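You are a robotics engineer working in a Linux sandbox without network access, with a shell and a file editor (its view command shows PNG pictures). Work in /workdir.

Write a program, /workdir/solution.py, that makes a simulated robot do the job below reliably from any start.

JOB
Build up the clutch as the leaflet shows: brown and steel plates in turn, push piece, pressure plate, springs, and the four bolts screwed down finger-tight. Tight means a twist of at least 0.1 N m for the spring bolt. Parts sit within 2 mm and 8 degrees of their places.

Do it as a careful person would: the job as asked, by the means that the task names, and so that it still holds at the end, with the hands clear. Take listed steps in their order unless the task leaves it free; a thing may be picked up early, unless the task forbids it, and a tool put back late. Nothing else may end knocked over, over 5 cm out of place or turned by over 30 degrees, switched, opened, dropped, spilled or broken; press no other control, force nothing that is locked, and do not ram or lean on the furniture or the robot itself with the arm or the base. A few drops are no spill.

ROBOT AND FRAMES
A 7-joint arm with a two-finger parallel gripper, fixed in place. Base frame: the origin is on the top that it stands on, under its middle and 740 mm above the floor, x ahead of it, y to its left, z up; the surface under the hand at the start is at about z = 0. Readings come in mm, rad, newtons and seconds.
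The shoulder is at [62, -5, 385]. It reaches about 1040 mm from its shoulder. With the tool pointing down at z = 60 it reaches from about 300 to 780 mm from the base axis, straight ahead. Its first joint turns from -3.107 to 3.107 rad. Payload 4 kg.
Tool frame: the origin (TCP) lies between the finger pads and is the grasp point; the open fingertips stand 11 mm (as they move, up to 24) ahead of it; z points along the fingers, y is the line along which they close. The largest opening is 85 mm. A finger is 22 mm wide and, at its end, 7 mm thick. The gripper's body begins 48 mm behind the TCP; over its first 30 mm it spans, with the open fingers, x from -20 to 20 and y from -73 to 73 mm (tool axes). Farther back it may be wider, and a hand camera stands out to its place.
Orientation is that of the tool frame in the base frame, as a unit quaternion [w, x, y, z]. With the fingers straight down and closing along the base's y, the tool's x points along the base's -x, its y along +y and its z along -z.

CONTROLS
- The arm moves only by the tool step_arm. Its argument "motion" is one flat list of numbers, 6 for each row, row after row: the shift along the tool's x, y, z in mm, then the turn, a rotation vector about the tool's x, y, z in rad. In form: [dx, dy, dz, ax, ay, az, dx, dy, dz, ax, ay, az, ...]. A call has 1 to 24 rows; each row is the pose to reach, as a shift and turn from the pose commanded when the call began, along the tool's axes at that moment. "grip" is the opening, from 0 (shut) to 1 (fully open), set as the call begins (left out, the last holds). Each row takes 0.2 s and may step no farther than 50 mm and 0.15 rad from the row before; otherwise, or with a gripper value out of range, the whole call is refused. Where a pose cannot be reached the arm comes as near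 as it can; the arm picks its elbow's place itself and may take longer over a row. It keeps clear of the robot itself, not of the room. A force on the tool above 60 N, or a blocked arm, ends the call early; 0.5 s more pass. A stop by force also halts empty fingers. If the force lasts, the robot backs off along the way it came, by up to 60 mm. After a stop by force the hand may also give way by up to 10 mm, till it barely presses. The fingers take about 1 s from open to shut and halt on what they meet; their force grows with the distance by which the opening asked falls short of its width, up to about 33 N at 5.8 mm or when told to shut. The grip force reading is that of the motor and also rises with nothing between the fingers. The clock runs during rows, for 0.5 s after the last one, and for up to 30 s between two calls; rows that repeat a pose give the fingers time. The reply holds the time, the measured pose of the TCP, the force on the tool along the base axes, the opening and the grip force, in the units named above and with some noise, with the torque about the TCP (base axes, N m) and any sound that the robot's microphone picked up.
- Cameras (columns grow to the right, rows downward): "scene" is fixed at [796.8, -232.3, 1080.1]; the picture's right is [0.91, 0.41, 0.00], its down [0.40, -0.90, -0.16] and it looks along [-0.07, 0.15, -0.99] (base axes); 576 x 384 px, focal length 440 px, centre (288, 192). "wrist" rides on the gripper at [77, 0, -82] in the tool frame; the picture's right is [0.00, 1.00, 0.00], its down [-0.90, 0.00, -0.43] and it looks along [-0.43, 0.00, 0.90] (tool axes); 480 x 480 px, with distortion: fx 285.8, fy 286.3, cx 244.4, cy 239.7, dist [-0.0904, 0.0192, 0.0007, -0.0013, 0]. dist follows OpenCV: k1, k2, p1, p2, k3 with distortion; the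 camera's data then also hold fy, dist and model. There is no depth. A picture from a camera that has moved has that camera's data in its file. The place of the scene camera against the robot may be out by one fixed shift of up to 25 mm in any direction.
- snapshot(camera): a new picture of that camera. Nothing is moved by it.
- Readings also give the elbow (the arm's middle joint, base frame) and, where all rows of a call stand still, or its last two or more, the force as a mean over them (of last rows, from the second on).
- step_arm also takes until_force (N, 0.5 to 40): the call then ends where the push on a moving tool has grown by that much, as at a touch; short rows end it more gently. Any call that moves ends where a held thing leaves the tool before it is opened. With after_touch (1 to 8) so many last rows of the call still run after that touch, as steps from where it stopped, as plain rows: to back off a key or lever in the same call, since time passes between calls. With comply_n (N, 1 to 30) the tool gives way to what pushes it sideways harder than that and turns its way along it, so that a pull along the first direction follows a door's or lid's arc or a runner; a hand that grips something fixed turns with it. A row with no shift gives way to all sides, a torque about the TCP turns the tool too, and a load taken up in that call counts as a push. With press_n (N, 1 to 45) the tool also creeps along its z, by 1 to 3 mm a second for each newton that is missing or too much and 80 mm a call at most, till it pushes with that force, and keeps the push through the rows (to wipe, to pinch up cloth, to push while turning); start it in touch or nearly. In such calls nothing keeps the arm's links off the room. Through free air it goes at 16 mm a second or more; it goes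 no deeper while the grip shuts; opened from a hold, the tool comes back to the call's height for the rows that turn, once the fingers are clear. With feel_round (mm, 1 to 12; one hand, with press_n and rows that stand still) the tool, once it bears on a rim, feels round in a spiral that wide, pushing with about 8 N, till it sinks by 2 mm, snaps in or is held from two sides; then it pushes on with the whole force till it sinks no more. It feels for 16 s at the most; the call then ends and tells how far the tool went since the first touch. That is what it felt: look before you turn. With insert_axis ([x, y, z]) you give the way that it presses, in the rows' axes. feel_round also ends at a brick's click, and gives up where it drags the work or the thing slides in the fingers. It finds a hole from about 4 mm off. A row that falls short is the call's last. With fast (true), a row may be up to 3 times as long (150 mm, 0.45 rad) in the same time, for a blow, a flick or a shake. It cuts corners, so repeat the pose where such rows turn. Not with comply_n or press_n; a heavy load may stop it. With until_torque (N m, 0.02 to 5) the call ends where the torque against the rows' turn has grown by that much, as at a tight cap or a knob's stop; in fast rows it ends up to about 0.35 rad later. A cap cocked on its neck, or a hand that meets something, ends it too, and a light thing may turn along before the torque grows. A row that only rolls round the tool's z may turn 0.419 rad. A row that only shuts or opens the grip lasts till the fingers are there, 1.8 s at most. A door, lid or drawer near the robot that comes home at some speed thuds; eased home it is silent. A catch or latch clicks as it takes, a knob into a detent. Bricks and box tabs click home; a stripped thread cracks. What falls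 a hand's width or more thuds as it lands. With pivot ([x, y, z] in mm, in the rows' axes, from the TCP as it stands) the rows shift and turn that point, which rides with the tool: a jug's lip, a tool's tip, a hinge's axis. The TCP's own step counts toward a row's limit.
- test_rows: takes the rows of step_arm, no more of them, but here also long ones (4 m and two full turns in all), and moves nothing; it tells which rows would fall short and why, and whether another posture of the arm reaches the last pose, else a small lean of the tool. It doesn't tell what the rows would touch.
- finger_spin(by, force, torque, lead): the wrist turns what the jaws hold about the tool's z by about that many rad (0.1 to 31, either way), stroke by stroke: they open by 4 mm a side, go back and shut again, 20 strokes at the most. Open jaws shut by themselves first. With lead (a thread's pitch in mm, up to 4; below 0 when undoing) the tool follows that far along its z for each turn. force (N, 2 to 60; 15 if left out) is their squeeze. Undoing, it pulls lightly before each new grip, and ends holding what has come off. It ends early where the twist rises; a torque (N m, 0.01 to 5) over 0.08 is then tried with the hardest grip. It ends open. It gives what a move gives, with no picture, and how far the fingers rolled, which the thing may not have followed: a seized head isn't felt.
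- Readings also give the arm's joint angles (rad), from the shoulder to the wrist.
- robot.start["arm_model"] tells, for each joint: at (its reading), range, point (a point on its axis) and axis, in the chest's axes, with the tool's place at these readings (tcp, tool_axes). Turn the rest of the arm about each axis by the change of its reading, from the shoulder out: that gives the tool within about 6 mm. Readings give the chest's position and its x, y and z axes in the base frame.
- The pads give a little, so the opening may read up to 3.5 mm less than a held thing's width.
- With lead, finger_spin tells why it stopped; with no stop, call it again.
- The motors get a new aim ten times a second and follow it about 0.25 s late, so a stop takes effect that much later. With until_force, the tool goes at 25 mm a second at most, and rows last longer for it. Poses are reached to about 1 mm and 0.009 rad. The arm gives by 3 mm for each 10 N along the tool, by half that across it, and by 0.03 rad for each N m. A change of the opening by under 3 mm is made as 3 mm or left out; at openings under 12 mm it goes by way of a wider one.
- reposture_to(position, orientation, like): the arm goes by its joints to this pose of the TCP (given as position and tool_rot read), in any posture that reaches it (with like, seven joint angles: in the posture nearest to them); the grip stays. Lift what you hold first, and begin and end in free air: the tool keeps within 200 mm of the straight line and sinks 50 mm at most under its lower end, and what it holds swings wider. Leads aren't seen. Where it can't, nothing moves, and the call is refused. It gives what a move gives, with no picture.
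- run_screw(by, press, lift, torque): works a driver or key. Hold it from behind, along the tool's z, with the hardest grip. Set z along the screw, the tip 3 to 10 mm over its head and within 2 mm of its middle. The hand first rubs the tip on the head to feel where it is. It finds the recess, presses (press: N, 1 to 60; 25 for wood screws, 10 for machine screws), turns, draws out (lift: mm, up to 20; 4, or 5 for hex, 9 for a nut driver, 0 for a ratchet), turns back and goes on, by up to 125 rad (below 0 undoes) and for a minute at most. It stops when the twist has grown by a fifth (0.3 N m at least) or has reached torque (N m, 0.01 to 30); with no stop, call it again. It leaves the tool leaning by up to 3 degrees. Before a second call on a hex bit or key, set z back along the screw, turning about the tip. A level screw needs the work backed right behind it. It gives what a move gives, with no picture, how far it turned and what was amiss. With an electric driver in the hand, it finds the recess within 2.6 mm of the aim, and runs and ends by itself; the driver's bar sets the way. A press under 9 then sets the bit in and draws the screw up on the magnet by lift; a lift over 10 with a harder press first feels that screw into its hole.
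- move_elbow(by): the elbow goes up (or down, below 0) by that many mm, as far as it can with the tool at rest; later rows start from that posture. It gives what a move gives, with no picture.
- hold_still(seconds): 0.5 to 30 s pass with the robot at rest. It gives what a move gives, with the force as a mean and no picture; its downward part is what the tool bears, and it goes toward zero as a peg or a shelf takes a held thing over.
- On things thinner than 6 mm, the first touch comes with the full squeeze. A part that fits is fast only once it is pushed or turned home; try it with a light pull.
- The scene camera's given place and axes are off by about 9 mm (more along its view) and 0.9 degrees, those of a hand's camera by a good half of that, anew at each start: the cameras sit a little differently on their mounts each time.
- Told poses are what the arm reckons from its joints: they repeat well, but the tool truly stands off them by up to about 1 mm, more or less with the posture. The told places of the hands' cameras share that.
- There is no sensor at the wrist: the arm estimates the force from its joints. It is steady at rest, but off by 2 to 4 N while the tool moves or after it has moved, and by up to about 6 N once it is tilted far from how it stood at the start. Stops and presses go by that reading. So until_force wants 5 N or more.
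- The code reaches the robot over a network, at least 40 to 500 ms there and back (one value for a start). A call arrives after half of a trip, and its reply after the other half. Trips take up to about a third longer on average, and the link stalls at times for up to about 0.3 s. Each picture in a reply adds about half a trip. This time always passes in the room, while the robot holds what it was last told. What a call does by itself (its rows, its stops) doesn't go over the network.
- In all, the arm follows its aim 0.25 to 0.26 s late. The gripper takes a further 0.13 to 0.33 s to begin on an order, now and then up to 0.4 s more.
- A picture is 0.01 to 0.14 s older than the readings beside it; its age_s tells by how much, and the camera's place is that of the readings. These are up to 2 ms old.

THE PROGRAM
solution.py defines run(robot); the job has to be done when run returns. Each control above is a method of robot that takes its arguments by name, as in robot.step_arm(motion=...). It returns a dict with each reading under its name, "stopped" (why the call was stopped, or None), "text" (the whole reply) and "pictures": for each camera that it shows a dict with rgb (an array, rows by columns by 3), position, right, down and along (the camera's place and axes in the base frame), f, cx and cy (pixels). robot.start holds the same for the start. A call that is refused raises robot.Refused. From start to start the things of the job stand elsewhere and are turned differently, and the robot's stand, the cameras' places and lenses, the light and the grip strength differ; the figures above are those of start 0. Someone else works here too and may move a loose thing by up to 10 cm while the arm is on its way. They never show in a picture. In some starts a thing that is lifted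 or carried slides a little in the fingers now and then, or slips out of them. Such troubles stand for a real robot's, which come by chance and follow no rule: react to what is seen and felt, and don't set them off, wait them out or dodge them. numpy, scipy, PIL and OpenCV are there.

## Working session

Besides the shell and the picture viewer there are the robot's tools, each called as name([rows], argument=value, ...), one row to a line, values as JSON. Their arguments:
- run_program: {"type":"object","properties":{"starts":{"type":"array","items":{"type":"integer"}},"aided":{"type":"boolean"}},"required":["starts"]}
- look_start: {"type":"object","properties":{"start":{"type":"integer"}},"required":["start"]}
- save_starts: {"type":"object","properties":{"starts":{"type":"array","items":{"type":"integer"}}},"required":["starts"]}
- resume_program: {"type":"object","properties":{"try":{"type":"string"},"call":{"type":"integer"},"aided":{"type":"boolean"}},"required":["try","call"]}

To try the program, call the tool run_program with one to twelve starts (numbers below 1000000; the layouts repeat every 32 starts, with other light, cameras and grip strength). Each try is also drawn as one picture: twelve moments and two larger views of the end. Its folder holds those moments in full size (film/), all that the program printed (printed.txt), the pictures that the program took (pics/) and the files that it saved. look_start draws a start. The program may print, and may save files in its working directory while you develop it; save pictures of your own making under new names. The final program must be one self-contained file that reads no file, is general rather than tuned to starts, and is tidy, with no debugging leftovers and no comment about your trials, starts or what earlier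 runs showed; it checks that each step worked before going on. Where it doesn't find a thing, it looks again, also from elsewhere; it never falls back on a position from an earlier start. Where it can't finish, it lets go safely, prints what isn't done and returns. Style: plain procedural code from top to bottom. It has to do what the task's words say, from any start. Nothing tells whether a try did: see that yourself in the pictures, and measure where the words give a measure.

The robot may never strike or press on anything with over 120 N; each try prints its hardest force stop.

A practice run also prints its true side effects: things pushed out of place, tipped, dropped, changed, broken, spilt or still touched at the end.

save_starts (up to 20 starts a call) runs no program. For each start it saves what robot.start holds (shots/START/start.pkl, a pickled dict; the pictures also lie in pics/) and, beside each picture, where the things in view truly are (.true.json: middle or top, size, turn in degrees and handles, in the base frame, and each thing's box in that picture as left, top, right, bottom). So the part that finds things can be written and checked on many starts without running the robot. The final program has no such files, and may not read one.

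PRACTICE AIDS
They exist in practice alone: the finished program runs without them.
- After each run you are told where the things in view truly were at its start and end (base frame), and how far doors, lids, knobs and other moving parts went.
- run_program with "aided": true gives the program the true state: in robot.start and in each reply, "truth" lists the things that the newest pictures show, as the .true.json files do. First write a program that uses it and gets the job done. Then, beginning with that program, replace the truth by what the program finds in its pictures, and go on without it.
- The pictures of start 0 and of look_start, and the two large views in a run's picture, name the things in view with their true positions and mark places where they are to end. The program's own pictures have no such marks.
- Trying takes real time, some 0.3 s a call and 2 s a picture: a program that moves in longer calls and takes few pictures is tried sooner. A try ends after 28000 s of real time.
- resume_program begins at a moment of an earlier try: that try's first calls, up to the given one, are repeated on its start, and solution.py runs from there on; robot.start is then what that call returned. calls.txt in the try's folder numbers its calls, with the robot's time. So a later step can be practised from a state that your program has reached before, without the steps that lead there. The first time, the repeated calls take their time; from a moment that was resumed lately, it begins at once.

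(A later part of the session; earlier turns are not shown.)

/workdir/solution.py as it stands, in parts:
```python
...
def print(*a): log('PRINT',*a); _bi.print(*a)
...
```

```bash
cd /workdir; cat src/4_look.py src/5_plan.py
```

```text
# ---------------------------------------------------------------- looking

def bearing_of(point):
    """The direction from the shoulder to a point, seen from above."""
    return float(np.arctan2(point[1] - S.shoulder[1], point[0] - S.shoulder[0]))


def eye_on(target, tool, away, back, aside=0.0):
    """The tool shifted so that its camera sees the target at this distance and these angles."""
    sight = np.array([-np.tan(back), np.tan(aside), 1.0])
    return moved_to(tool, target - tool[:3, :3] @ (EYE + away * sight / np.linalg.norm(sight)))


def look_at(target, away, angles=((10, 0),), turn=0.0):
    """Pictures of a place, one for each pair of viewing angles; turn asks for another side."""
    relief, hand = widened(relief_without(), 6), hand_points(85)
    walls, options = widened(S.bare, 12), []
    for heading, tilt in product(np.arange(-120, 121, 30) * DEG, np.array([-30, -15, 0, 12, 24, 36, 48]) * DEG):
        tools = [eye_on(target, hand_down(bearing_of(target) + heading, tilt), away, back * DEG, aside * DEG)
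                 for back, aside in angles]
        joints = [joints_for(tool) for tool in tools]
        if any(j is None for j in joints) or min(arm_clearance(j, hand, relief) for j in joints) < 15:
            continue
        sights = np.array([np.linspace(target, placed(tool, EYE), 30)[4:] for tool in tools])
        hidden = (sights[..., 2] < walls[cells_of(sights)]).any(1).sum()
        cost = max(map(awkwardness, joints)) + 2 * abs(tilt - 6 * DEG) + abs(heading - turn) * (2 if turn else 0.2)
        options.append((cost + 2 * hidden, tools))
    if not options:
        return look_at(target, away + 35, angles, turn) if away < 330 else []
    tools = min(options, key=lambda option: option[0])[1]
    if distance(tools[-1], S.tool) < distance(tools[0], S.tool):
        tools.reverse()
    if not travel(tools[0], 85):
        return []
    return [take_picture() for tool in tools if tool is tools[0] or not move(tool)]


def set_board(posts):
    """Places board and basket by the post tops."""
    S.board = S.basket = raised(posts, -POST_TOP)
    S.bare, S.basket_in_doubt = bare_relief(), True


def posts_pose():
    return raised(S.basket, POST_TOP)


def locate_basket():
    """Finds the basket with the scene camera and then its posts with the wrist camera."""
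    for swing in (0.0, 0.5, -0.5, 0.0):
        if swing:
            goal = moved_to(hand_down(swing), S.shoulder + 450 * outward(swing) + 50 * UP)
            move(moved_to(S.aim, (*S.aim[:2, 3], goal[2, 3])))
            reposture(goal, joints_for(goal))
        S.board = S.basket = find_board(take_picture("scene"))
        if S.board is None:
            continue
        S.bare = widened(bare_relief(), 50)
        for picture in look_at(posts_pose()[:3, 3], 205, turn=swing):
            posts = find_posts(picture, posts_pose(), 70)
            if posts is not None:
                set_board(posts)
                return
    raise RuntimeError("the basket was not found")


def views_of_posts():
    """Pictures taken with the hand turned all round, each with the posts' pose as it shows there."""
    middle, views = posts_pose()[:3, 3], []
    for heading, height, aside in ((0, 170, 0), (-130, 170, 0), (-130, 65, 0), (-45, 65, 0), (45, 65, 0),
                                   (130, 65, 0), (130, 170, 0), (0, 100, 75), (0, 100, -75)):
        tool = hand_down(bearing_of(middle) + heading * DEG)
        tool = moved_to(tool, middle + height * UP) @ pose_of((-abs(aside), aside, 0))
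        if joints_for(tool) is not None and travel(tool):
            picture = take_picture()
            seen = find_posts(picture, posts_pose(), 16)
            if seen is not None:
                views.append((picture, seen))
    return views


def adjust_to(views, height):
    """Brings the camera's mount and the board into agreement with views of posts that end at this height."""
    posts = moved_to(S.board, (*S.board[:2, 3], height))
    for _ in range(3):
        posts = adjust_mount(views, posts)
        for picture, seen in views:
            remount(picture)
            seen[:] = fit_posts([picture], posts, (2, 2, 8, 0, 0, 0.03), (3, 1.5, 1.5))[0]
    set_board(adjust_mount(views, posts))


def calibrate():
    """Finds the basket and calibrates the wrist camera on its posts. Returns the views of them."""
    for _ in range(2):
        locate_basket()
        views = views_of_posts()
        if len(views) >= 5:
            adjust_to(views, POST_TOP)
            return views
    raise RuntimeError("the posts were not seen well enough to calibrate the camera")


def follow_basket(pictures):
    """Measures the basket anew, for it slides easily. What is fitted in it goes along."""
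    spread = (3, 3, 0.7, 0, 0, 0.05)
    posts, agreeing = fit_posts(pictures, posts_pose(), spread, (5, 3, 1.5, 1.5))
    for picture in pictures:
        if agreeing < 0.55 and (found := find_posts(picture, posts_pose(), 100)) is not None:
            found[2, 3] = posts[2, 3]
            posts, agreeing = fit_posts(pictures, found, spread, (4, 2, 1.5))
    if agreeing < 0.55:
        return
    basket, S.basket_in_doubt = moved_to(posts, (*posts[:2, 3], S.basket[2, 3])), False
    shift = basket @ np.linalg.inv(S.basket)
    if distance(basket, S.basket) > 1.2 or abs(heading_of(shift)) > DEG:
        S.basket = basket
        S.bare = bare_relief()
        for part in S.fitted:
            part.pose = shift @ part.pose


def feel_height(views):
    """Feels a post's top with a fingertip, and corrects the calibration and all heights by it."""
    for post in POSTS:
        top = placed(posts_pose(), post)
        touch = moved_to(hand_down(bearing_of(top)), top + tip_reach(0) * UP)
        felt = travel(raised(touch, 30), 0) and not move(raised(touch, 10)) and feel_to(raised(touch, -10), 1.5)
        rise = S.tool[2, 3] - touch[2, 3]
        move(raised(S.aim, 40))
        if felt:
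            adjust_to(views, top[2] + rise)
            for part in S.parts:
                part.pose = raised(part.pose, rise)
            return
        follow_basket(look_at(top, 205))
    raise RuntimeError("the posts are not where they were seen")


def survey(turn=0.0):
    """Looks over the whole board from high up and lists the loose parts anew."""
    pictures = []
    for x, y in product((0, -165, -330, 165, 330), (-190, -20)):
        patch = placed(S.board, level_grid((x, y, 20), 85, 17).reshape(-1, 3))
        covered = np.zeros(len(patch), bool)
        for picture in pictures:
            sight = picture.pose[:3, 3] - patch
            covered |= in_view(picture, project(picture, patch)) & (np.hypot(*sight[:, :2].T) < 0.8 * sight[:, 2])
        if covered.mean() < 0.95:
            pictures += look_at(placed(S.board, (x, y, 20)), 310, turn=turn)
    if S.wood is None:
        measure_wood(pictures)
        measure_table(pictures)
    parts_in(pictures)


def in_basket(part):
    return np.linalg.norm((part.pose - S.basket)[:2, 3]) < 60


def examine(part, seat, within=9.0, turn=0.0):
    """Measures a part from close by. Tells whether it is about where it was thought to be."""
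    place = part.pose[:3, 3]
    if part.kind in PLATES:
        pictures = look_at(place, 215, ((10, -13), (10, 13)), turn)
    else:
        pictures = look_at(place, 165, ((0, -22), (30, 0), (0, 22)), turn)
    if not pictures:
        return False
    if in_basket(part):
        follow_basket(pictures)
    if part.kind == "push piece":
        hide(pictures, placed(posts_pose(), POSTS[:, None] + surface_points("post top")), 1)
    for other in S.fitted:
        if other.kind == part.kind not in PLATES and other is not part:
            hide(pictures, placed(other.pose, surface_points(other.kind)), 2)
    near_seat = np.linalg.norm((place - seat[:3, 3])[:2]) < 30
    floors = [pose[2, 3] - resting(part.kind, 0, 0)[2, 3] for pose in (seat, part.pose) if near_seat]
    pose, part.quality = pose_in(pictures, part.kind, part.pose, within, relief_without(part), floors)
    part.measured = part.quality > (0.35 if ragged(part.kind, lean_of(pose)) else 0.45)
    if part.measured:
        part.pose = pose
    return part.measured


def begin(robot):
    S.robot, S.aim, S.mount, S.leaflet_foot = robot, None, np.eye(4), 95.0
    S.parts, S.spares, S.fitted, S.table_edge, S.wood = [], {}, [], WORK_AREA[2], None
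    S.failed_grips, S.basket_in_doubt = [], True
    measure_arm(robot.start)
    note(robot.start)


# ---------------------------------------------------------------- choosing how to take and put a part

def pad_on(point, heading, tilt, across, depth, width):
    """The tool with this point between its pads, so far off their middle and so far from their tips."""
    return moved_to(hand_down(heading, tilt), point) @ pose_of((-across, 0, depth - tip_reach(width)))


def ring_grips(kind):
    """Pinches across a ring's band, centred on the line along which the pads touch it.

    Yields a cost, the tool's poses in the part's frame, the width, and how far the fingertips may
    press into the floor. A brown plate swivels where a pad's end crosses it at a flat angle.
    """
    angle, radius, width = RING_HOLDS[kind]
    tilts = np.array([0.01, 10, 20, 30, 42, 50]) * DEG
    for tilt, below, side in product(tilts, (10, 8, 6.5, 5, 3.7, 2.5), (1, -1)):
        across = min(0, below / (2 * np.sin(tilt)) - 11)
        depth = (below - (across + 11) * np.sin(tilt)) / np.cos(tilt)
        contact = min((below - 1) / np.sin(tilt), 22) / np.cos(tilt)
        swivel = 0.042 / tilt ** 3 * (kind == "friction plate" and below < 22 * np.sin(tilt) + 2.4)
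        sink = 2.6 * (below < 3)
        grip = spin(angle) @ pad_on((radius, 0, 0), side * np.pi / 2, tilt, across, depth, width)
        cost = 1.5 * tilt + 0.15 * abs(below - 6.5 - 7 * tilt) + swivel + sink + max(0, 8 - contact)
        yield cost, [turn @ grip for turn in turns_of(kind, grip)], width, sink


def fouls(kind, grip, width):
    """Whether the fingers would meet a wider portion of the part before they shut to this width."""
    x, y, z = local(grip, surface_points(kind)).T
    return ((abs(x) < 12) & (abs(y) > width / 2 + 1.2) & (z < tip_reach(width) + 1)).any()


def solid_grips(part):
    """Grips across a part's axis: on its top end or, where it has toppled, on its rim or stem."""
    down, lean, grips = -part.pose[2, :3], lean_of(part.pose), []
    angles = np.arange(0, 360, 15 if abs(down[2]) > 0.9 else 180) * DEG
    turns = [spin(np.arctan2(down[1], down[0]) + angle) for angle in angles]
    for across, depth in product((-7, -3.5, 0, 3.5, 7), (2.5, 4.2, 6.5)):
        level, width, wanted = HOLDS[part.kind]
        for tilt in np.array([0.01, 10, 20, 30, 40, 50, 62]) * DEG:
            contact = min(depth / np.cos(tilt), (11 + across) / np.sin(tilt))
            cost = 2.5 * tilt + 0.4 * abs(wanted - contact) + 0.06 * abs(across + 11 * np.sin(tilt))
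            grips.append((cost, pad_on(level * UP, 0, tilt, across, depth, width), width))
        for (level, width, cost), slant in product(SIDE_HOLDS.get(part.kind, ()), np.r_[-24:36:12, 36:61:6] * DEG):
            if lean > 45 * DEG:
                cost += abs(slant - 0.4) + 0.08 * abs(across) + 5 / depth
                grips.append((cost, pad_on(level * UP, 0, lean - slant, across, depth, width), width))
    return [(cost, [turn @ grip for turn in turns], width, 0)
            for cost, grip, width in grips if not fouls(part.kind, grip, width)]


def way_out(tool):
    """The direction along the pads that is nearest to straight up."""
    way = UP - tool[2, 1] * tool[:3, 1]
    return way / np.linalg.norm(way)


def backed_off(tool, by):
    return moved_to(tool, tool[:3, 3] + by * way_out(tool))


def viewpoint(tool):
    """Where the hand waits before a grip, with the part in sight of its camera."""
    return backed_off(tool @ pose_of((0, 0, -32)), 14)


def approach_to(tool, width, reliefs):
    """The roomiest way for the open fingers to stand at a pose: its cost and its opening."""
    for slack, margin, cost in APPROACHES:
        if clearance(tool, hand_points(width + slack), reliefs[margin]) > 0.7:
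            return cost, width + slack
    return np.inf, width


def failures_of(tool):
    """How often a grip much like this one has come to nothing."""
    return sum(distance(tool, other) < 25 and np.linalg.norm((tool - other)[:3, :3]) < 0.5
               for other in S.failed_grips)


def picks_of(part, reliefs, steepest):
    """Ways to grip a part where it lies, the plainest first, with the hand at most so far off its axis."""
    grips = ring_grips(part.kind) if part.kind in RINGS else solid_grips(part)
    for plainness, poses, width, sink in sorted(grips, key=lambda grip: grip[0]):
        for flip in (0, np.pi) if np.pi - lean_of(poses[0]) <= steepest else ():
            options = []
            for grip in poses @ spin(flip):
                tool = part.pose @ grip
                joints = joints_for(tool) if abs(tool[2, 1]) < 0.8 else None
                if joints is not None:
                    cost = plainness + awkwardness(joints) + 2 * abs(tool[2, 1]) + 2.5 * failures_of(tool)
                    options.append((cost, grip, raised(tool, sink)))
            best = SimpleNamespace(cost=np.inf)
            for cost, grip, tool in sorted(options, key=lambda option: option[0]):
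                if cost < best.cost and clearance(tool, hand_points(width), reliefs[0]) > 0.7:
                    crowding, opening = approach_to(tool, width, reliefs)
                    waiting = viewpoint(tool)
                    if (cost + crowding < best.cost and joints_for(waiting) is not None
                            and clearance(waiting, hand_points(opening), reliefs[5]) > 2):
                        best = SimpleNamespace(plainness=plainness, cost=cost + crowding, grip=grip,
                                               width=width, opening=opening, sink=sink)
            if best.cost < np.inf:
                yield best


def with_part(kind, grip, width):
    """Points of the hand and of the part in it, in the tool frame, and the room that they need."""
    points, room = hand_points(width)
    held = local(grip, surface_points(kind)[::5])
    return np.vstack([points, held]), np.r_[room, np.zeros(len(held))]


def turns_of(kind, grip):
    """The turns of a held part about its axis that leave it looking the same, squared to the hand."""
    if kind in PLATES:
        return [spin(angle) for angle in np.arange(0, 6.2, PERIODS[kind])]
    return [spin(angle + np.arctan2(grip[0, 1], grip[1, 1])) for angle in np.arange(0, 6.2, 15 * DEG)]


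def followable(poses):
    """Whether the arm can pass through these poses without a leap of its joints."""
    joints = [joints_for(pose) for pose in poses]
    return all(j is not None for j in joints) and abs(np.diff(joints, axis=0)).max() < 0.5


def best_put(kind, grip, width, start, goals, reliefs, leeway=0):
    """The best way to bring a held part to one of these goals (pose, cost, free fall), or None."""
    puts, turns = [], turns_of(kind, grip)
    hand = [np.concatenate(both) for both in zip(hand_points(width), hand_points(width + 4))]
    for goal, cost, fall in goals:
        for turn in turns if lean_of(goal) < 0.01 else turns[::12]:
            tool = goal @ turn @ grip
            joints = joints_for(tool) if tool[2, 2] < -0.3 else None
            rise = np.inf if joints is None else max(0, 0.8 - clearance(tool, hand, reliefs[0 if leeway else 1]))
            if rise <= fall + leeway:
                swing = np.linalg.norm(turn_of(start.T @ tool))
                crowding = 0.6 * (clearance(raised(tool, rise), hand, reliefs[3]) < 0.7)
                effort = awkwardness(joints) + 0.08 * rise + 0.25 * swing + crowding + 1.5 * (1 + tool[2, 2])
                puts.append(SimpleNamespace(cost=cost + effort, goal=goal, pose=raised(goal @ turn, rise)))
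    body = with_part(kind, grip, width)
    for put in sorted(puts, key=lambda put: put.cost)[:6]:
        put.route = route(start, put.pose @ grip, body, reliefs[14], 24 if kind in RINGS else 12)
        if followable([start, *put.route, put.pose @ grip]):
            return put
    return None


def best_plan(part, goals, reliefs, steepest, patience):
    """The best grip and put that bring a part to one of these goals, or None."""
    best = None
    for pick in picks_of(part, reliefs, steepest) if goals else ():
        put = best_put(part.kind, pick.grip, pick.width, backed_off(part.pose @ pick.grip, 20), goals, reliefs)
        if put is not None and (best is None or pick.cost + put.cost < best.total):
            best = SimpleNamespace(**vars(pick), total=pick.cost + put.cost, goals=goals)
        if best is not None:
            patience -= 1
            if patience <= 0 or pick.plainness + min(cost for _, cost, _ in goals) > best.total:
                break
    return best


def free_spots(relief):
    """A few places on the board with room all round, within easy reach."""
    x, y = work_grid()
    grid = placed(S.board, np.dstack([x, y, 0 * x + BOARD_TOP]))
    bare = abs(relief[cells_of(grid)] - grid[..., 2]) < 1
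    room = CELL * cv2.distanceTransform(bare.astype(np.uint8), cv2.DIST_L2, 5)
    reach = np.linalg.norm((grid - S.shoulder)[..., :2], axis=2)
    score = (np.minimum(room, 45) - abs(reach - 500) / 25) * (room > 25)
    return [grid[cell] for cell in peaks(score, 5, 40)[:4]]


def rests_for(kind, relief):
    """Poses in the clear on the board in which a part can be set down."""
    if kind in PLATES:
        spots = [placed(S.board, (x, y, RAIL_TOP)) for x in (-330, -180, 180, 330) for y in (-148, 8)]
        return [moved_to(S.board, spot - SHAPES[kind][0][1] * UP) for spot in spots
                if relief[cells_of(level_grid(spot, 64, 2))].max() < spot[2] + 1]
    return [pose_of(spot) @ resting(kind, lean * DEG, bearing_of(spot) + heading * DEG) @ spin(-30 * DEG)
            for spot in free_spots(relief) for lean in RESTING_LEANS[kind] if lean < 180
            for heading in (range(90, 271, 30) if lean else (0,))]


def stages_to(seat, kind, reliefs):
    """Lists of goals: the seat, then the rests one move away from it, two moves, and all the others.

    Each comes with the angle by which the hand may be off the part's axis on the way there.
    """
    if kind == "bolt":
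        goals = [(raised(seat, THREAD), 0.0, 0.0)]
    else:
        goals = [(raised(seat, 2), 0.0, HIGHEST_RELEASE[kind] + S.board[2, 3] - seat[2, 3] - 2)]
    yield goals, 70 * DEG
    poses = rests_for(kind, reliefs[0])
    for steepest in (70 * DEG, np.pi):
        plans = [(pose, best_plan(new_part(kind, pose), goals, reliefs, steepest, 1)) for pose in poses]
        goals = [(pose, 0.5 * plan.total + lean_of(pose), 0.0) for pose, plan in plans if plan]
        poses = [pose for pose, plan in plans if not plan]
        yield goals, np.pi
    yield [(pose, 12.0, 0.0) for pose in poses], np.pi


def reliefs_without(part):
    """The relief widened by several margins; the widest is to carry things by."""
    relief = relief_without(part)
    return {margin: widened(relief, margin) for margin in (0, 1, 3, 5, 14)}


def lies_at(part, rest):
    """Whether a toppled part is in this rest already."""
    alike = rest[:3, 2] @ part.pose[:3, 2] > np.cos(15 * DEG)
    return lean_of(rest) > 0.1 and distance(rest, part.pose) < 12 and alike


def plan_for(part, seat):
    """How to grip a part so as to bring it to its seat, or else to a better rest. None if it can't be."""
    reliefs = reliefs_without(part)
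    for goals, steepest in stages_to(seat, part.kind, reliefs):
        goals = [goal for goal in goals if not lies_at(part, goal[0])]
        plan = best_plan(part, goals, reliefs, steepest, 40)
        if plan is None and part.kind == "spring" and abs(part.pose[2, 2]) < 0.5:
            part.pose = upturned(part.pose)
            plan = best_plan(part, goals, reliefs, steepest, 40)
        if plan is not None:
            return plan
    return None


def shifts_to_clear(part, relief):
    """Level shifts that slide a part away from its neighbours, the best first."""
    points, ranked = placed(part.pose, surface_points(part.kind)[::3]), []
    for shift in np.vstack([length * outward(np.arange(16) * np.pi / 8) for length in (20, 40)]):
        swept, end = points + np.linspace(0.2, 1, 5)[:, None, None] * shift, part.pose[:3, 3] + shift
        rubbing = max(1, (relief[cells_of(swept)] - swept[..., 2]).max())
        crowding = (relief[cells_of(level_grid(end, 32, 2))] > end[2] - 2).mean()
        overhang = max(0, BOARD_FRONT + 15 - local(S.board, end)[1])
        ranked.append((rubbing + 20 * crowding + 0.2 * overhang, shift))
    return [shift for _, shift in sorted(ranked, key=lambda option: option[0])]


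def drag_for(part):
    """Where the shut fingertips can press on a hemmed-in part, and the shift that frees it; or None."""
    relief, points = relief_without(part), placed(part.pose, surface_points(part.kind))
    tops, walls = points[points[:, 2] > points[:, 2].max() - 4.5], widened(relief, 1)
    some_tops, presses = tops[::len(tops) // 12 + 1], []
    for top, heading, tilt, aside in product(some_tops, range(0, 360, 30), (0, 0.3, 0.6), (0, -4, 4)):
        tool = pad_on(top, heading * DEG, tilt, -9 if tilt else -4, 0, 0) @ pose_of((0, aside, 0))
        joints = joints_for(tool)
        if joints is not None and clearance(tool, hand_points(0), walls) > 2:
            off_crest = distance(pose_of(top), part.pose) / 10 + 0.5 * (tops[:, 2].max() - top[2])
            presses.append((awkwardness(joints) + 4 * tilt + off_crest + 0.3 * abs(aside), tool))
    presses.sort(key=lambda press: press[0])
    for shift, (_, tool) in product(shifts_to_clear(part, relief)[2 * (part.tries % 3):], presses):
        way = [moved_to(tool, tool[:3, 3] + share * shift) for share in (1, 0.6, 0.3, 0)]
        if all(clearance(pose, hand_points(0), walls) > 2 for pose in way) and followable(way):
            return tool, shift
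    return None
```

```bash
cd /workdir; cat src/6_work.py; cat dev/build.sh; cat dev/rec.py
```

```text
# ---------------------------------------------------------------- taking and putting

def grip_seen(plate, grip):
    """Measures how a plate sits in the fingers: the tool's pose in the plate's frame, or None if unclear."""
    pictures, axes = [take_picture()], S.tool[:3, :3]
    expected = S.tool @ np.linalg.inv(grip)
    pose, quality = refit(pictures, plate.kind, expected, (1.5, 0.5, 0.3, 0.03, 0.05, 0.05), axes=axes)
    if quality < 0.62 or distance(pose, expected) > 2:
        tips, least = S.tool @ pose_of((0, 0, tip_reach(S.width) - 5)), max(quality + 0.08, 0.5)
        shifts = np.array([(x, 0, z) for x, z in product(np.arange(-8, 9, 2.0), np.arange(-2, 9, 2.0))]) @ axes.T
        trials = [(tips @ pose_of(turn=(droop, swing, 0)) @ np.linalg.inv(tips) @ expected, shifts)
                  for droop, swing in product((-0.06, 0, 0.06), np.arange(-40, 41, 5) * DEG)]
        for trial in likeliest(pictures, plate.kind, trials, 7):
            trial = refit(pictures, plate.kind, trial, (2, 1, 2, 0.03, 0.08, 0.08), (5, 3), axes)[0]
            trial, trial_quality = refit(pictures, plate.kind, best_yaw(pictures, plate.kind, trial),
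                                         (1, 1, 1, 0.02, 0.05, 0.05), axes=axes)
            if trial_quality > least:
                pose, quality, least = trial, trial_quality, trial_quality
    plate.pose, plate.quality = pose, quality
    return np.linalg.inv(pose) @ S.tool if quality > 0.38 else None


def grasp(tool, width, sink=0.0):
    """Lowers the open fingers to a pose and shuts them. Tells whether they hold a thing this wide."""
    opening = S.width
    for aside in (0, 1.2, -1.2):
        goal = tool @ pose_of((0, aside, 0))
        if move(backed_off(goal, 14), 15):
            break
        settle_at(backed_off(goal, 14))
        if feel_to(goal) < 1.2 + sink:
            settle_at(goal)
            set_grip(0)
            if abs(S.width - width) < 3:
                return True
            set_grip(opening)
            break
    move(backed_off(S.aim, 30), 10)
    return False


def close_on(part, pick):
    """Takes a last look at a part and shuts the fingers on it. Tells whether they hold it."""
    if not travel(viewpoint(part.pose @ pick.grip), pick.opening):
        return False
    pose, part.quality = refit([take_picture()], part.kind, part.pose, (1.5, 1.5, 0.2, 0, 0, 0.02))
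    tool = pose @ pick.grip
    if part.quality < 0.3 or not grasp(tool, pick.width, pick.sink):
        S.failed_grips.append(tool)
        part.misgrips += 1
        return False
    part.pose = moved_to(pose, pose[:3, 3] + tool[:3, 1] * local(tool, S.tool[:3, 3])[1])
    return True


def holding():
    return S.holding and S.width > 2.5


def let_go():
    set_grip(S.width + 5)
    move(backed_off(S.aim, 30), 8)


def set_down():
    """Lowers what the hand holds until it touches, and lets go."""
    feel_to(raised(S.aim, -200), 3)
    let_go()


def feel_in():
    """Feels round for the hole or post that the held part has just missed."""
    down = -S.aim[2, :3]
    reply = S.robot.step_arm(motion=[0.0] * 12, press_n=8, feel_round=3, insert_axis=down.tolist())
    S.aim = None
    note(reply)


def at_seat(pose, seat, within):
    """Whether a part stands on or over its seat, at any height."""
    return np.linalg.norm((pose - seat)[:2, 3]) < within and lean_of(pose) < 25 * DEG


def lower(tool, threading, searching):
    """Lowers a held part until the tool is at this pose. A bolt has to be felt to meet its thread."""
    feel_to(raised(tool, -4.5 * threading), 1.5 if threading else 2.0)
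    if searching and S.tool[2, 3] - tool[2, 3] > 3 and holding():
        feel_in()
    return holding() and abs(S.tool[2, 3] - tool[2, 3]) < 3


def put_back(taken_at, relief):
    """Takes a plate that hangs askew in the fingers back to where it lay, high over everything."""
    S.failed_grips.append(taken_at)
    if np.linalg.norm((taken_at - S.aim)[:2, 3]) > 25:
        *way, above = route(S.aim, taken_at, hand_points(S.width), relief, 100)
        move(above, 30, via=way)
    feel_to(raised(taken_at, 1), 3)


def carry(part, plan, seat):
    """Lifts a gripped part and brings it to its seat or to a rest. Tells whether it got there."""
    reliefs, grip, origin = reliefs_without(part), np.linalg.inv(part.pose) @ S.tool, part.pose
    goals, misses, taken_at = plan.goals, 0, S.aim
    move(backed_off(S.aim, 22), 6)
    S.basket_in_doubt = True
    for _ in range(10):
        if not holding():
            break
        if part.kind in PLATES and (grip := grip_seen(part, grip)) is None:
            put_back(taken_at, reliefs[14])
            part.pose = origin
            return True
        put = (best_put(part.kind, grip, plan.width, S.aim, goals, reliefs)
               or best_put(part.kind, grip, plan.width, S.aim, goals, reliefs, leeway=4))
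        if put is None or misses > 2:
            rests = [goal for stage, _ in stages_to(seat, part.kind, reliefs) for goal in stage][1:]
            goals, misses = rests + [(origin, 20.0, 15.0)], 0
            continue
        tool = put.pose @ grip
        if np.linalg.norm((tool - S.aim)[:2, 3]) > 6 or np.linalg.norm(turn_of(tool.T @ S.aim)) > 0.1:
            move(put.route[-1], 30, via=put.route[:-1])
            continue
        settle_at(moved_to(tool, (*tool[:2, 3], S.aim[2, 3])))
        hover, fitting = S.aim, at_seat(put.goal, seat, 1)
        threading = fitting and part.kind == "bolt"
        if lower(tool, threading, fitting and misses and part.kind not in RINGS):
            part.pose = S.tool @ np.linalg.inv(grip) if threading else moved_to(put.pose, put.goal[:3, 3])
            return True
        misses += 1
        move(hover, 6)
    if holding():
        set_down()
    part.pose, part.measured = S.tool @ np.linalg.inv(grip), False
    return False


def slide_home(plate, seat):
    """Presses both open fingertips on a plate that hangs over its seat, and slides it until it drops."""
    top = placed(plate.pose, SHAPES[plate.kind][0][2] * UP)
    turn = wrapped(heading_of(seat) - heading_of(plate.pose), PERIODS[plate.kind])
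    heading = bearing_of(top)
    if lean_of(plate.pose) > 2 * DEG:
        heading += wrapped(np.arctan2(plate.pose[1, 2], plate.pose[0, 2]) + np.pi / 2 - heading, np.pi)
    tool = moved_to(hand_down(heading), top + tip_reach(85) * UP)
    if not travel(raised(tool, 14 + 50 * np.sin(lean_of(plate.pose))), 85):
        return
    feel_to(raised(tool, -3), 1.5)
    home = moved_to(spin(turn) @ S.aim, (*seat[:2, 3], S.aim[2, 3]))
    poses = [between(S.aim, home, share) for share in np.linspace(0, 1, 12)]
    poses += [home @ spin(0.04 * np.sin(k * np.pi / 4)) for k in range(9)]
    note(S.robot.step_arm(motion=rows_to(poses), press_n=6))
    S.aim = S.tool
    move(raised(S.aim, 40), 10)
    plate.pose = seat


def drag_clear(part):
    """Presses the shut fingertips on a part that cannot be gripped where it lies, and slides it clear."""
    tool, shift = drag_for(part) or (None, None)
    if tool is None or not travel(raised(tool, 30), 0):
        return
    feel_to(raised(tool, -7), 1.5)
    pressing = raised(S.tool, -2)
    move(moved_to(pressing, pressing[:3, 3] + shift), 3, via=[pressing], until_force=18)
    move(raised(S.aim, 40), 10)
    part.pose, part.misgrips = moved_to(part.pose, part.pose[:3, 3] + 0.7 * shift), 0


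def in_line(bolt):
    """Whether the held bolt's axis is the one about which the fingers spin."""
    x, y, _ = local(S.tool, bolt.pose[:3, 3])
    return np.hypot(x, y) < 1.2 and bolt.pose[:3, 2] @ S.tool[:3, 2] < -np.cos(3 * DEG)


def take_head(bolt, seat):
    """Grips the head of a bolt that stands in its post, from straight above. Tells whether it is held."""
    level, width = HOLDS["bolt"][:2]
    heading = bearing_of(seat[:3, 3])
    heading += wrapped(heading_of(bolt.pose) - heading, PERIODS["bolt"])
    for height in (np.clip(bolt.pose[2, 3] - seat[2, 3], 0, THREAD), 0):
        bolt.pose = moved_to(spin(heading), raised(seat, height)[:3, 3])
        tool = pad_on(placed(bolt.pose, level * UP), heading, 0, 0, 3.5, width)
        if travel(raised(tool, 40), width + 8) and grasp(tool, width):
            return True
    return False


def screw_down(bolt, seat):
    """Spins a bolt in its post until the twist rises to finger-tight. Tells whether a bolt was there."""
    if holding() and not in_line(bolt):
        let_go()
    if not holding() and not take_head(bolt, seat):
        return False
    grip, stopped = np.linalg.inv(bolt.pose) @ S.tool, None
    while not stopped and bolt.pose[2, 3] > seat[2, 3] - 4:
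        reply = S.robot.finger_spin(by=25, force=20, torque=TIGHT, lead=PITCH)
        S.aim, stopped = None, reply["stopped"]
        note(reply)
        sunk = bolt.pose[2, 3] - (S.tool @ np.linalg.inv(grip))[2, 3]
        bolt.pose = raised(bolt.pose, -sunk)
        if sunk < 0.5:
            break
    bolt.tight = "torque" in (stopped or "")
    move(raised(S.aim, 30), 8)
    return True


# ---------------------------------------------------------------- the job

def leaflet_steps():
    """The kinds of part in the order of the leaflet, each with its place in the basket's frame."""
    steps, level = [], STACK_FOOT
    for kind in (RINGS * 4)[:7]:
        half = SHAPES[kind][0][2] + 0.15
        steps.append((kind, (level + half) * UP))
        level += 2 * half
    steps += [("push piece", HUB_FLOOR * UP), ("pressure plate", level * UP)]
    steps += [("spring", post + 86.2 * UP) for post in POSTS]
    return steps + [("bolt", post + 99.3 * UP) for post in POSTS]


def sits(part, seat):
    """Whether a part was measured to be down on its seat and, if it is a bolt, felt to be tight."""
    x, y, z = local(seat, part.pose[:3, 3])
    upright = lean_of(part.pose) < (3 if part.kind in PLATES else 12) * DEG
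    return np.hypot(x, y) < 3 and abs(z) < 3.5 and upright and (part.tight or part.kind != "bolt")


def turn_in_line(part):
    """The order in which like parts are taken: what lies on other things, then row by row."""
    x, y, z = local(S.board, part.pose[:3, 3])
    on_top = part.kind in RINGS and z > RAIL_TOP + 4
    return not in_basket(part), part.tries, not part.measured, not on_top, round(y / 100), abs(x)


def find(kind, seat, afresh):
    """A loose part of this kind, measured from close by. Looks again, from other sides, if it has to."""
    for turn in (None, 0.0, 1.3, -1.3)[afresh:]:
        if turn is not None:
            survey(turn)
        loose = sorted((part for part in S.parts if part.kind == kind), key=turn_in_line)
        if sum(part.measured for part in loose + S.fitted if part.kind == kind) < COUNTS[kind]:
            fallen = new_part(kind, moved_to(seat, (*S.basket[:2, 3], seat[2, 3])))
            if examine(fallen, seat, 45, turn or 0.0):
                S.parts.append(fallen)
                return fallen
        for part in loose + S.spares[kind]:
            expected = part.measured
            if examine(part, seat, turn=turn or 0.0):
                S.parts = [other for other in S.parts if other is not part] + [part]
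                S.spares[kind] = [other for other in S.spares[kind] if other is not part]
                return part
            if expected and turn is None:
                break
    raise RuntimeError(f"no loose {kind} was found")


def teeters(bolt):
    """Whether a standing bolt is propped by its washer on an edge, so that any jolt may topple it."""
    under = S.bare[cells_of(bolt.pose[:3, 3] + 9 * outward(np.arange(0, 6.2, 0.3)))]
    return lean_of(bolt.pose) < 45 * DEG and under.min() + 6 < bolt.pose[2, 3] < under.max() + 2


def steady(bolt):
    """Stands a bolt upright in the clear on the board. Tells whether it is known where it then is."""
    seat = posts_pose()
    if not examine(bolt, seat):
        return False
    reliefs = reliefs_without(bolt)
    goals = [(pose, 0.0, 0.0) for pose in rests_for("bolt", reliefs[0]) if lean_of(pose) < 0.01]
    plan = best_plan(bolt, goals, reliefs, 70 * DEG, 40)
    if plan is not None and close_on(bolt, plan) and carry(bolt, plan, seat):
        let_go()
    return examine(bolt, seat)


def advance(part, seat):
    """Takes a part one step nearer to being fitted. Tells whether it is known where it then is."""
    if part.kind == "bolt" and at_seat(part.pose, seat, 4):
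        return screw_down(part, seat)
    if part.kind in PLATES and at_seat(part.pose, seat, 9) and part.tries % 4:
        slide_home(part, seat)
    elif part.misgrips > 2 or (plan := plan_for(part, seat)) is None:
        drag_clear(part)
        return examine(part, seat, 20)
    elif close_on(part, plan):
        arrived = carry(part, plan, seat)
        if part.kind == "bolt" and at_seat(part.pose, seat, 4):
            return screw_down(part, seat)
        if not arrived:
            return False
        let_go()
    return examine(part, seat)


def put_on(kind, place):
    """Brings a part of this kind to its place in the basket, and sees that it sits there."""
    part = find(kind, S.basket @ place, False)
    for _ in range(14):
        if S.basket_in_doubt and not in_basket(part):
            follow_basket(look_at(posts_pose()[:3, 3], 165, ((15, 0),)))
        seat = S.basket @ place
        if sits(part, seat):
            S.parts = [other for other in S.parts if other is not part]
            S.fitted.append(part)
            return part
        part.tries += 1
        if not advance(part, seat):
            part = find(kind, seat, True)
        elif part.tries % 4 == 0 and not in_basket(part):
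            part = find(kind, seat, False)
    raise RuntimeError(f"a {kind} could not be brought to its seat")


def run(robot):
    begin(robot)
    try:
        views = calibrate()
        survey()
        if not all(steady(part) for part in S.parts if part.kind == "bolt" and teeters(part)):
            survey()
        feel_height(views)
        for kind, place in leaflet_steps():
            put_on(kind, pose_of(place))
        print("The clutch is built up and its four bolts are finger-tight.")
    except (RuntimeError, ValueError, robot.Refused) as trouble:
        if holding():
            set_down()
        missing = [f"{count - done} x {kind}" for kind, count in COUNTS.items()
                   if (done := sum(part.kind == kind for part in S.fitted)) < count]
        print(f"Not finished: {trouble}. Still to be fitted: {', '.join(missing)}.")
    move(raised(S.aim, 80))
#!/bin/bash
# usage: build.sh [extra.py]   (dev build with the recorder)
cd /workdir; cat src/[0-9]_*.py $1 dev/rec.py > solution.py; python3 -m py_compile solution.py


# ======================= dev recorder
import pickle as _pk, time as _time, os as _os, builtins as _bi, traceback as _tb, sys as _sys
np.set_printoptions(precision=2,suppress=True,linewidth=200)
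_LOG=open('log.txt','a'); _CALLS=open('rec.txt','a'); _N=[0,0,0.0]
START=int(_os.getcwd().split('start')[-1]) if 'start' in _os.getcwd() else -1
def log(*a): _bi.print(f'[{_N[0]} {_N[2]:.0f}s p{_N[1]}]',*a,file=_LOG,flush=True)
_SKIP=('time_s','position','tool_rot','force','ft_torque','width','finger_force','joint angles','elbow','chest position','chest axes',"joints allow a turn about the tool's z of",'mean force')
class _Rec:
    def __init__(s,r):
        s.r=r; s.Refused=r.Refused; s.start=dict(r.start)
        if 'arm_model' not in s.start: s.start['arm_model']=_pk.load(open('/workdir/shots/0/start.pkl','rb'))['arm_model']
    def __getattr__(s,name):
        def call(**k):
            fs=[]; f=_sys._getframe(1)
            while f and f.f_code.co_name!='run': fs.append(f.f_code.co_name); f=f.f_back
            who='<'.join(fs[:4])
            try: r=getattr(s.r,name)(**k)
            except s.Refused as e: log('REFUSED',name,who,str(e)[:200]); raise
            _N[0]+=1
            if name=='snapshot':
                p=dict(r['pictures'][k['camera']]); p['png']=cv2.imencode('.png',p.pop('rgb'))[1]
                _pk.dump(dict(shot=p,tool=S.tool,width=S.width if k['camera']=='wrist' else None,mount=S.mount,board=getattr(S,'board',None),basket=getattr(S,'basket',None),wood=getattr(S,'wood',None),truth=r.get('truth'),who=who,call=_N[0]),open(f'p{_N[1]:03d}.pkl','wb'))
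                S.truth=r.get('truth'); _bi.print(_N[0],'pic',_N[1],who,file=_CALLS,flush=True); _N[1]+=1
            elif 'position' in r:
                _N[2]=r['time_s']; ex=[l[:110] for l in r['text'].split('\n') if l.split(':')[0] not in _SKIP]
                o={a:b for a,b in k.items() if a not in('motion','position','orientation','like')}
                _bi.print(_N[0],r['time_s'],name,who,o,np.array(r['position']),'w',r['width'],'F',r['force'],'q',np.array(r['joint angles']),ex,file=_CALLS,flush=True)
                if r['stopped'] and 'until_force' not in k and name!='finger_spin': log('STOP',name,who,r['stopped'][:90],np.array(r['position']))
            return r
        return call
_NAME={'friction plate':'friction plate','steel plate':'steel clutch plate','pressure plate':'pressure plate','push piece':'brass push piece','spring':'clutch spring','bolt':'spring bolt'}
_MID={'pressure plate':12.25,'push piece':2.5,'bolt':-2.05}
def _d(part):
    c=placed(part.pose,_MID.get(part.kind,0)*UP); b=np.linalg.inv(S.board)@part.pose
    s=f"{part.kind[:6]} {b[:3,3].round(1)} L{lean_of(part.pose)/DEG:.0f} y{wrapped(heading_of(b),PERIODS.get(part.kind,1e-9))/DEG:.0f} q{getattr(part,'quality',0):.2f}"
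    T=[t for t in getattr(S,'truth',None) or [] if t['name']==_NAME[part.kind]]
    if T:
        t=min(T,key=lambda t:np.linalg.norm(t['centre']-c)); s+=f" |err {(c-t['centre']).round(1)} L{t['tilt']} y{wrapped(heading_of(part.pose)-t['yaw']*DEG,PERIODS.get(part.kind,1e-9))/DEG:.0f}"
    return s
def _wrap(name,after):
    f=globals()[name]
    def g(*a,**k):
        r=f(*a,**k); after(r,*a,**k); return r
    globals()[name]=g
def _plan(pl,part,seat):
    if pl is None: return log(' plan NONE')
    pl.put=best_put(part.kind,pl.grip,pl.width,backed_off(part.pose@pl.grip,20),pl.goals,reliefs_without(part))
    a=part.pose@pl.grip; b=pl.put.pose@pl.grip
    log(f' plan {"direct" if at_seat(pl.put.goal,seat,1) else "rest"} {pl.cost:.1f}+{pl.put.cost:.1f} w{pl.width}/{pl.opening} tilt {180-lean_of(a)/DEG:.0f}->{180-lean_of(b)/DEG:.0f} to',local(S.board,pl.put.pose[:3,3]).round(1),f'L{lean_of(pl.put.pose)/DEG:.0f}')
def _grip(g,part,old):
    if g is None: return log('  held UNCLEAR',_d(part))
    d=np.linalg.inv(old)@g; log('  held',_d(part),'moved',(np.linalg.inv(g)[:3,3]-np.linalg.inv(old)[:3,3]).round(1),(turn_of(d)/DEG).round(1))
_wrap('examine',lambda r,part,*a,**k: log(' exam',r,_d(part)))
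_wrap('plan_for',_plan); _wrap('grip_seen',_grip)
_wrap('close_on',lambda r,part,*a: log('  close',r,'w',S.width,_d(part)))
_wrap('carry',lambda r,part,*a: r or log('  CARRY FAILED',_d(part)))
_wrap('feel_to',lambda r,*a,**k: r>1.5 and _sys._getframe(2).f_code.co_name!='lower' and log('  short',round(r,1)))
_wrap('screw_down',lambda r,b,s: log('  SCREWED',r,b.tight,local(S.board,b.pose[:3,3])))
_wrap('lower',lambda r,tool,*a: (a[0] or not r) and log('  lower',r,round(S.tool[2,3]-tool[2,3],1)))
_wrap('slide_home',lambda r,*a: log('  SLIDE_HOME'))
_wrap('feel_in',lambda r: log('  FEEL_IN',S.tool[:3,3]))
_wrap('put_on',lambda r,*a: log('DONE',len(S.fitted),r.kind))
_wrap('adjust_to',lambda r,*a: log('cal',S.board[:3,3],round(heading_of(S.board)/DEG,2),'mount',S.mount[:3,3],turn_of(S.mount)/DEG))
_wrap('steady',lambda r,b: log('STEADY',r))
_wrap('survey',lambda r,*a: log('SURVEY',' '.join(f"{p.kind[:2]}({local(S.board,p.pose[:3,3])[0]:.0f},{local(S.board,p.pose[:3,3])[1]:.0f},{p.pose[2,3]:.0f}"+(f' L{lean_of(p.pose)/DEG:.0f}' if lean_of(p.pose)>.06 else '')+(f' q{p.quality:.2f}' if p.quality<.6 else '')+')' for p in S.parts)))
def print(*a): log('PRINT',*a); _bi.print(*a)
_run=run
def run(robot):
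    t=_time.process_time()
    try: _run(_Rec(robot))
    except Exception: log(_tb.format_exc())
    log('cpu',round(_time.process_time()-t),'MB',__import__('resource').getrusage(0).ru_maxrss//1024)
# ---- dev: forced drops, to practise recovery (starts 1000..1999 only)
import random as _rnd
_R=_rnd.Random(START); _move=move; _DROPS={}
_CH={'friction plate':.12,'steel plate':.15,'pressure plate':.7,'push piece':.9,'spring':.45,'bolt':.3}
def move(goal,step=40.0,via=(),**o):
    f=_sys._getframe(1)
    if 1000<=START<2000 and f.f_code.co_name=='carry' and len(via)>4 and _DROPS.get(len(S.fitted),0)<1:
        _DROPS[len(S.fitted)]=1; part=f.f_locals['part']
        if START%3==0 and len(S.fitted)<2:
            x,y=work_grid(); G=placed(S.board,np.dstack([x,y,0*x])); H=f.f_locals['reliefs'][0][cells_of(G)]; grip=f.f_locals['grip']
            flat=((abs(H-S.board[2,3])<1)&(y>-235)&(abs(x)<470)).astype(np.uint8); flat[0]=flat[-1]=0; flat[:,0]=flat[:,-1]=0
            G=placed(S.board,np.array([(a,152,1.5) for a in range(-330,331,30)],float))
            G=[g for g in G if f.f_locals['reliefs'][0][cells_of(level_grid(g,63,3))].max()<g[2] and 400<np.hypot(*g[:2])<800]
            put=G and best_put(part.kind,grip,S.width,S.aim,[(moved_to(S.board,g),np.linalg.norm(g-part.pose[:3,3])/100,12) for g in G],f.f_locals['reliefs'])
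            if put:
                _move(put.route[-1],30,via=put.route[:-1]); feel_to(put.pose@grip); let_go(); log('  FORCED FLOOR',local(S.board,put.pose[:3,3])); return 'dropped'
        elif _R.random()<_CH[part.kind]:
            P=[*via,goal]; k=min(len(P)-1,int(len(P)*_R.random()**1.3*1.1)); _move(P[k],step,via=P[:k]); set_grip(S.width+6)
            log('  FORCED DROP',part.kind,local(S.board,(S.tool@np.linalg.inv(f.f_locals['grip']))[:3,3]).round()); return 'dropped'
    if 2000<=START<3000 and f.f_code.co_name=='carry' and len(via)>2 and _DROPS.get(len(S.fitted),0)<1:
        _DROPS[len(S.fitted)]=1; part=f.f_locals['part']
        if _R.random()<{'push piece':1,'spring':.55,'bolt':.15}.get(part.kind,0):
            P=[*via,goal]; k=int(len(P)*_R.random()**2*.6); at=P[k] if part.kind=='push piece' else raised(S.aim,8)
            _move(at,step,via=P[:k] if part.kind=='push piece' else ())
            if part.kind=='spring': _move(S.aim@pose_of((0,0,15))@pose_of(turn=(0,.55,0))@pose_of((0,0,-15)))
            set_grip(S.width+6)
            log('  FORCED DROP',part.kind,local(S.board,(S.tool@np.linalg.inv(f.f_locals['grip']))[:3,3]).round()); return 'dropped'
    return _move(goal,step,via,**o)
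_fb=follow_basket
def follow_basket(p):
    b=S.basket; _fb(p)
    if S.basket is not b: log('  BASKET',local(S.board,S.basket[:3,3])[:2],round(wrapped(heading_of(S.basket)-heading_of(S.board))/DEG,1))
    elif S.basket_in_doubt: log('  BASKET UNSEEN')
_wrap('drag_for',lambda r,p: log('  DRAG',r and ((r[1]@S.board[:3,:3]).round(),round(180-lean_of(r[0])/DEG))))
_wrap('put_back',lambda r,*a: log('  PUT_BACK'))
```

```bash
cd /workdir; export OMP_NUM_THREADS=1; cp -r src bak/src_f; cat src/[0-9]_*.py > solution.py; python3 -m py_compile solution.py && echo ok; awk 'length>116' solution.py | wc -l; grep -n -i -E "open\(|pickle|truth|debug|start [0-9]|trial run|TODO|print\(" solution.py; python3 - <<'E'
import ast,re
s=open('/workdir/solution.py').read(); t=ast.parse(s)
names=[n.name for n in t.body if isinstance(n,ast.FunctionDef)]
for n in t.body:
    if isinstance(n,ast.Assign):
        for x in ast.walk(n.targets[0]):
            if isinstance(x,ast.Name): names.append(x.id)
print([n for n in names if len(re.findall(r'\b'+n+r'\b',s))<2])
E
sed -n 335,356p src/1_base.py; md5sum solution.py
```

```text
ok
0
1789:        print("The clutch is built up and its four bolts are finger-tight.")
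1795:        print(f"Not finished: {trouble}. Still to be fitted: {', '.join(missing)}.")
['run']
def feel_to(goal, step=2.0, force=7.0):
    """Moves gently until the goal or a touch. Returns how far from the goal it ended."""
    for _ in range(2):
        if not move(goal, step, until_force=force):
            return 0.0
    return distance(S.tool, goal)


def settle_at(goal):
    """Repeats a pose until the readings agree closely with it."""
    for _ in range(4):
        if move(goal) or distance(S.tool, goal) < 0.45:
            return


def set_grip(opening):
    """Opens or shuts the fingers and waits for them."""
    rows = 2 + int(abs(opening - S.width) / 17)
    note(S.robot.step_arm(motion=[0.0] * 6 * rows, grip=float(np.clip(opening / 85, 0, 1))), settled=False)


def reposture(goal, joints):
a91e2dfccb0b8e52fef2ea334072bc06  solution.py
```

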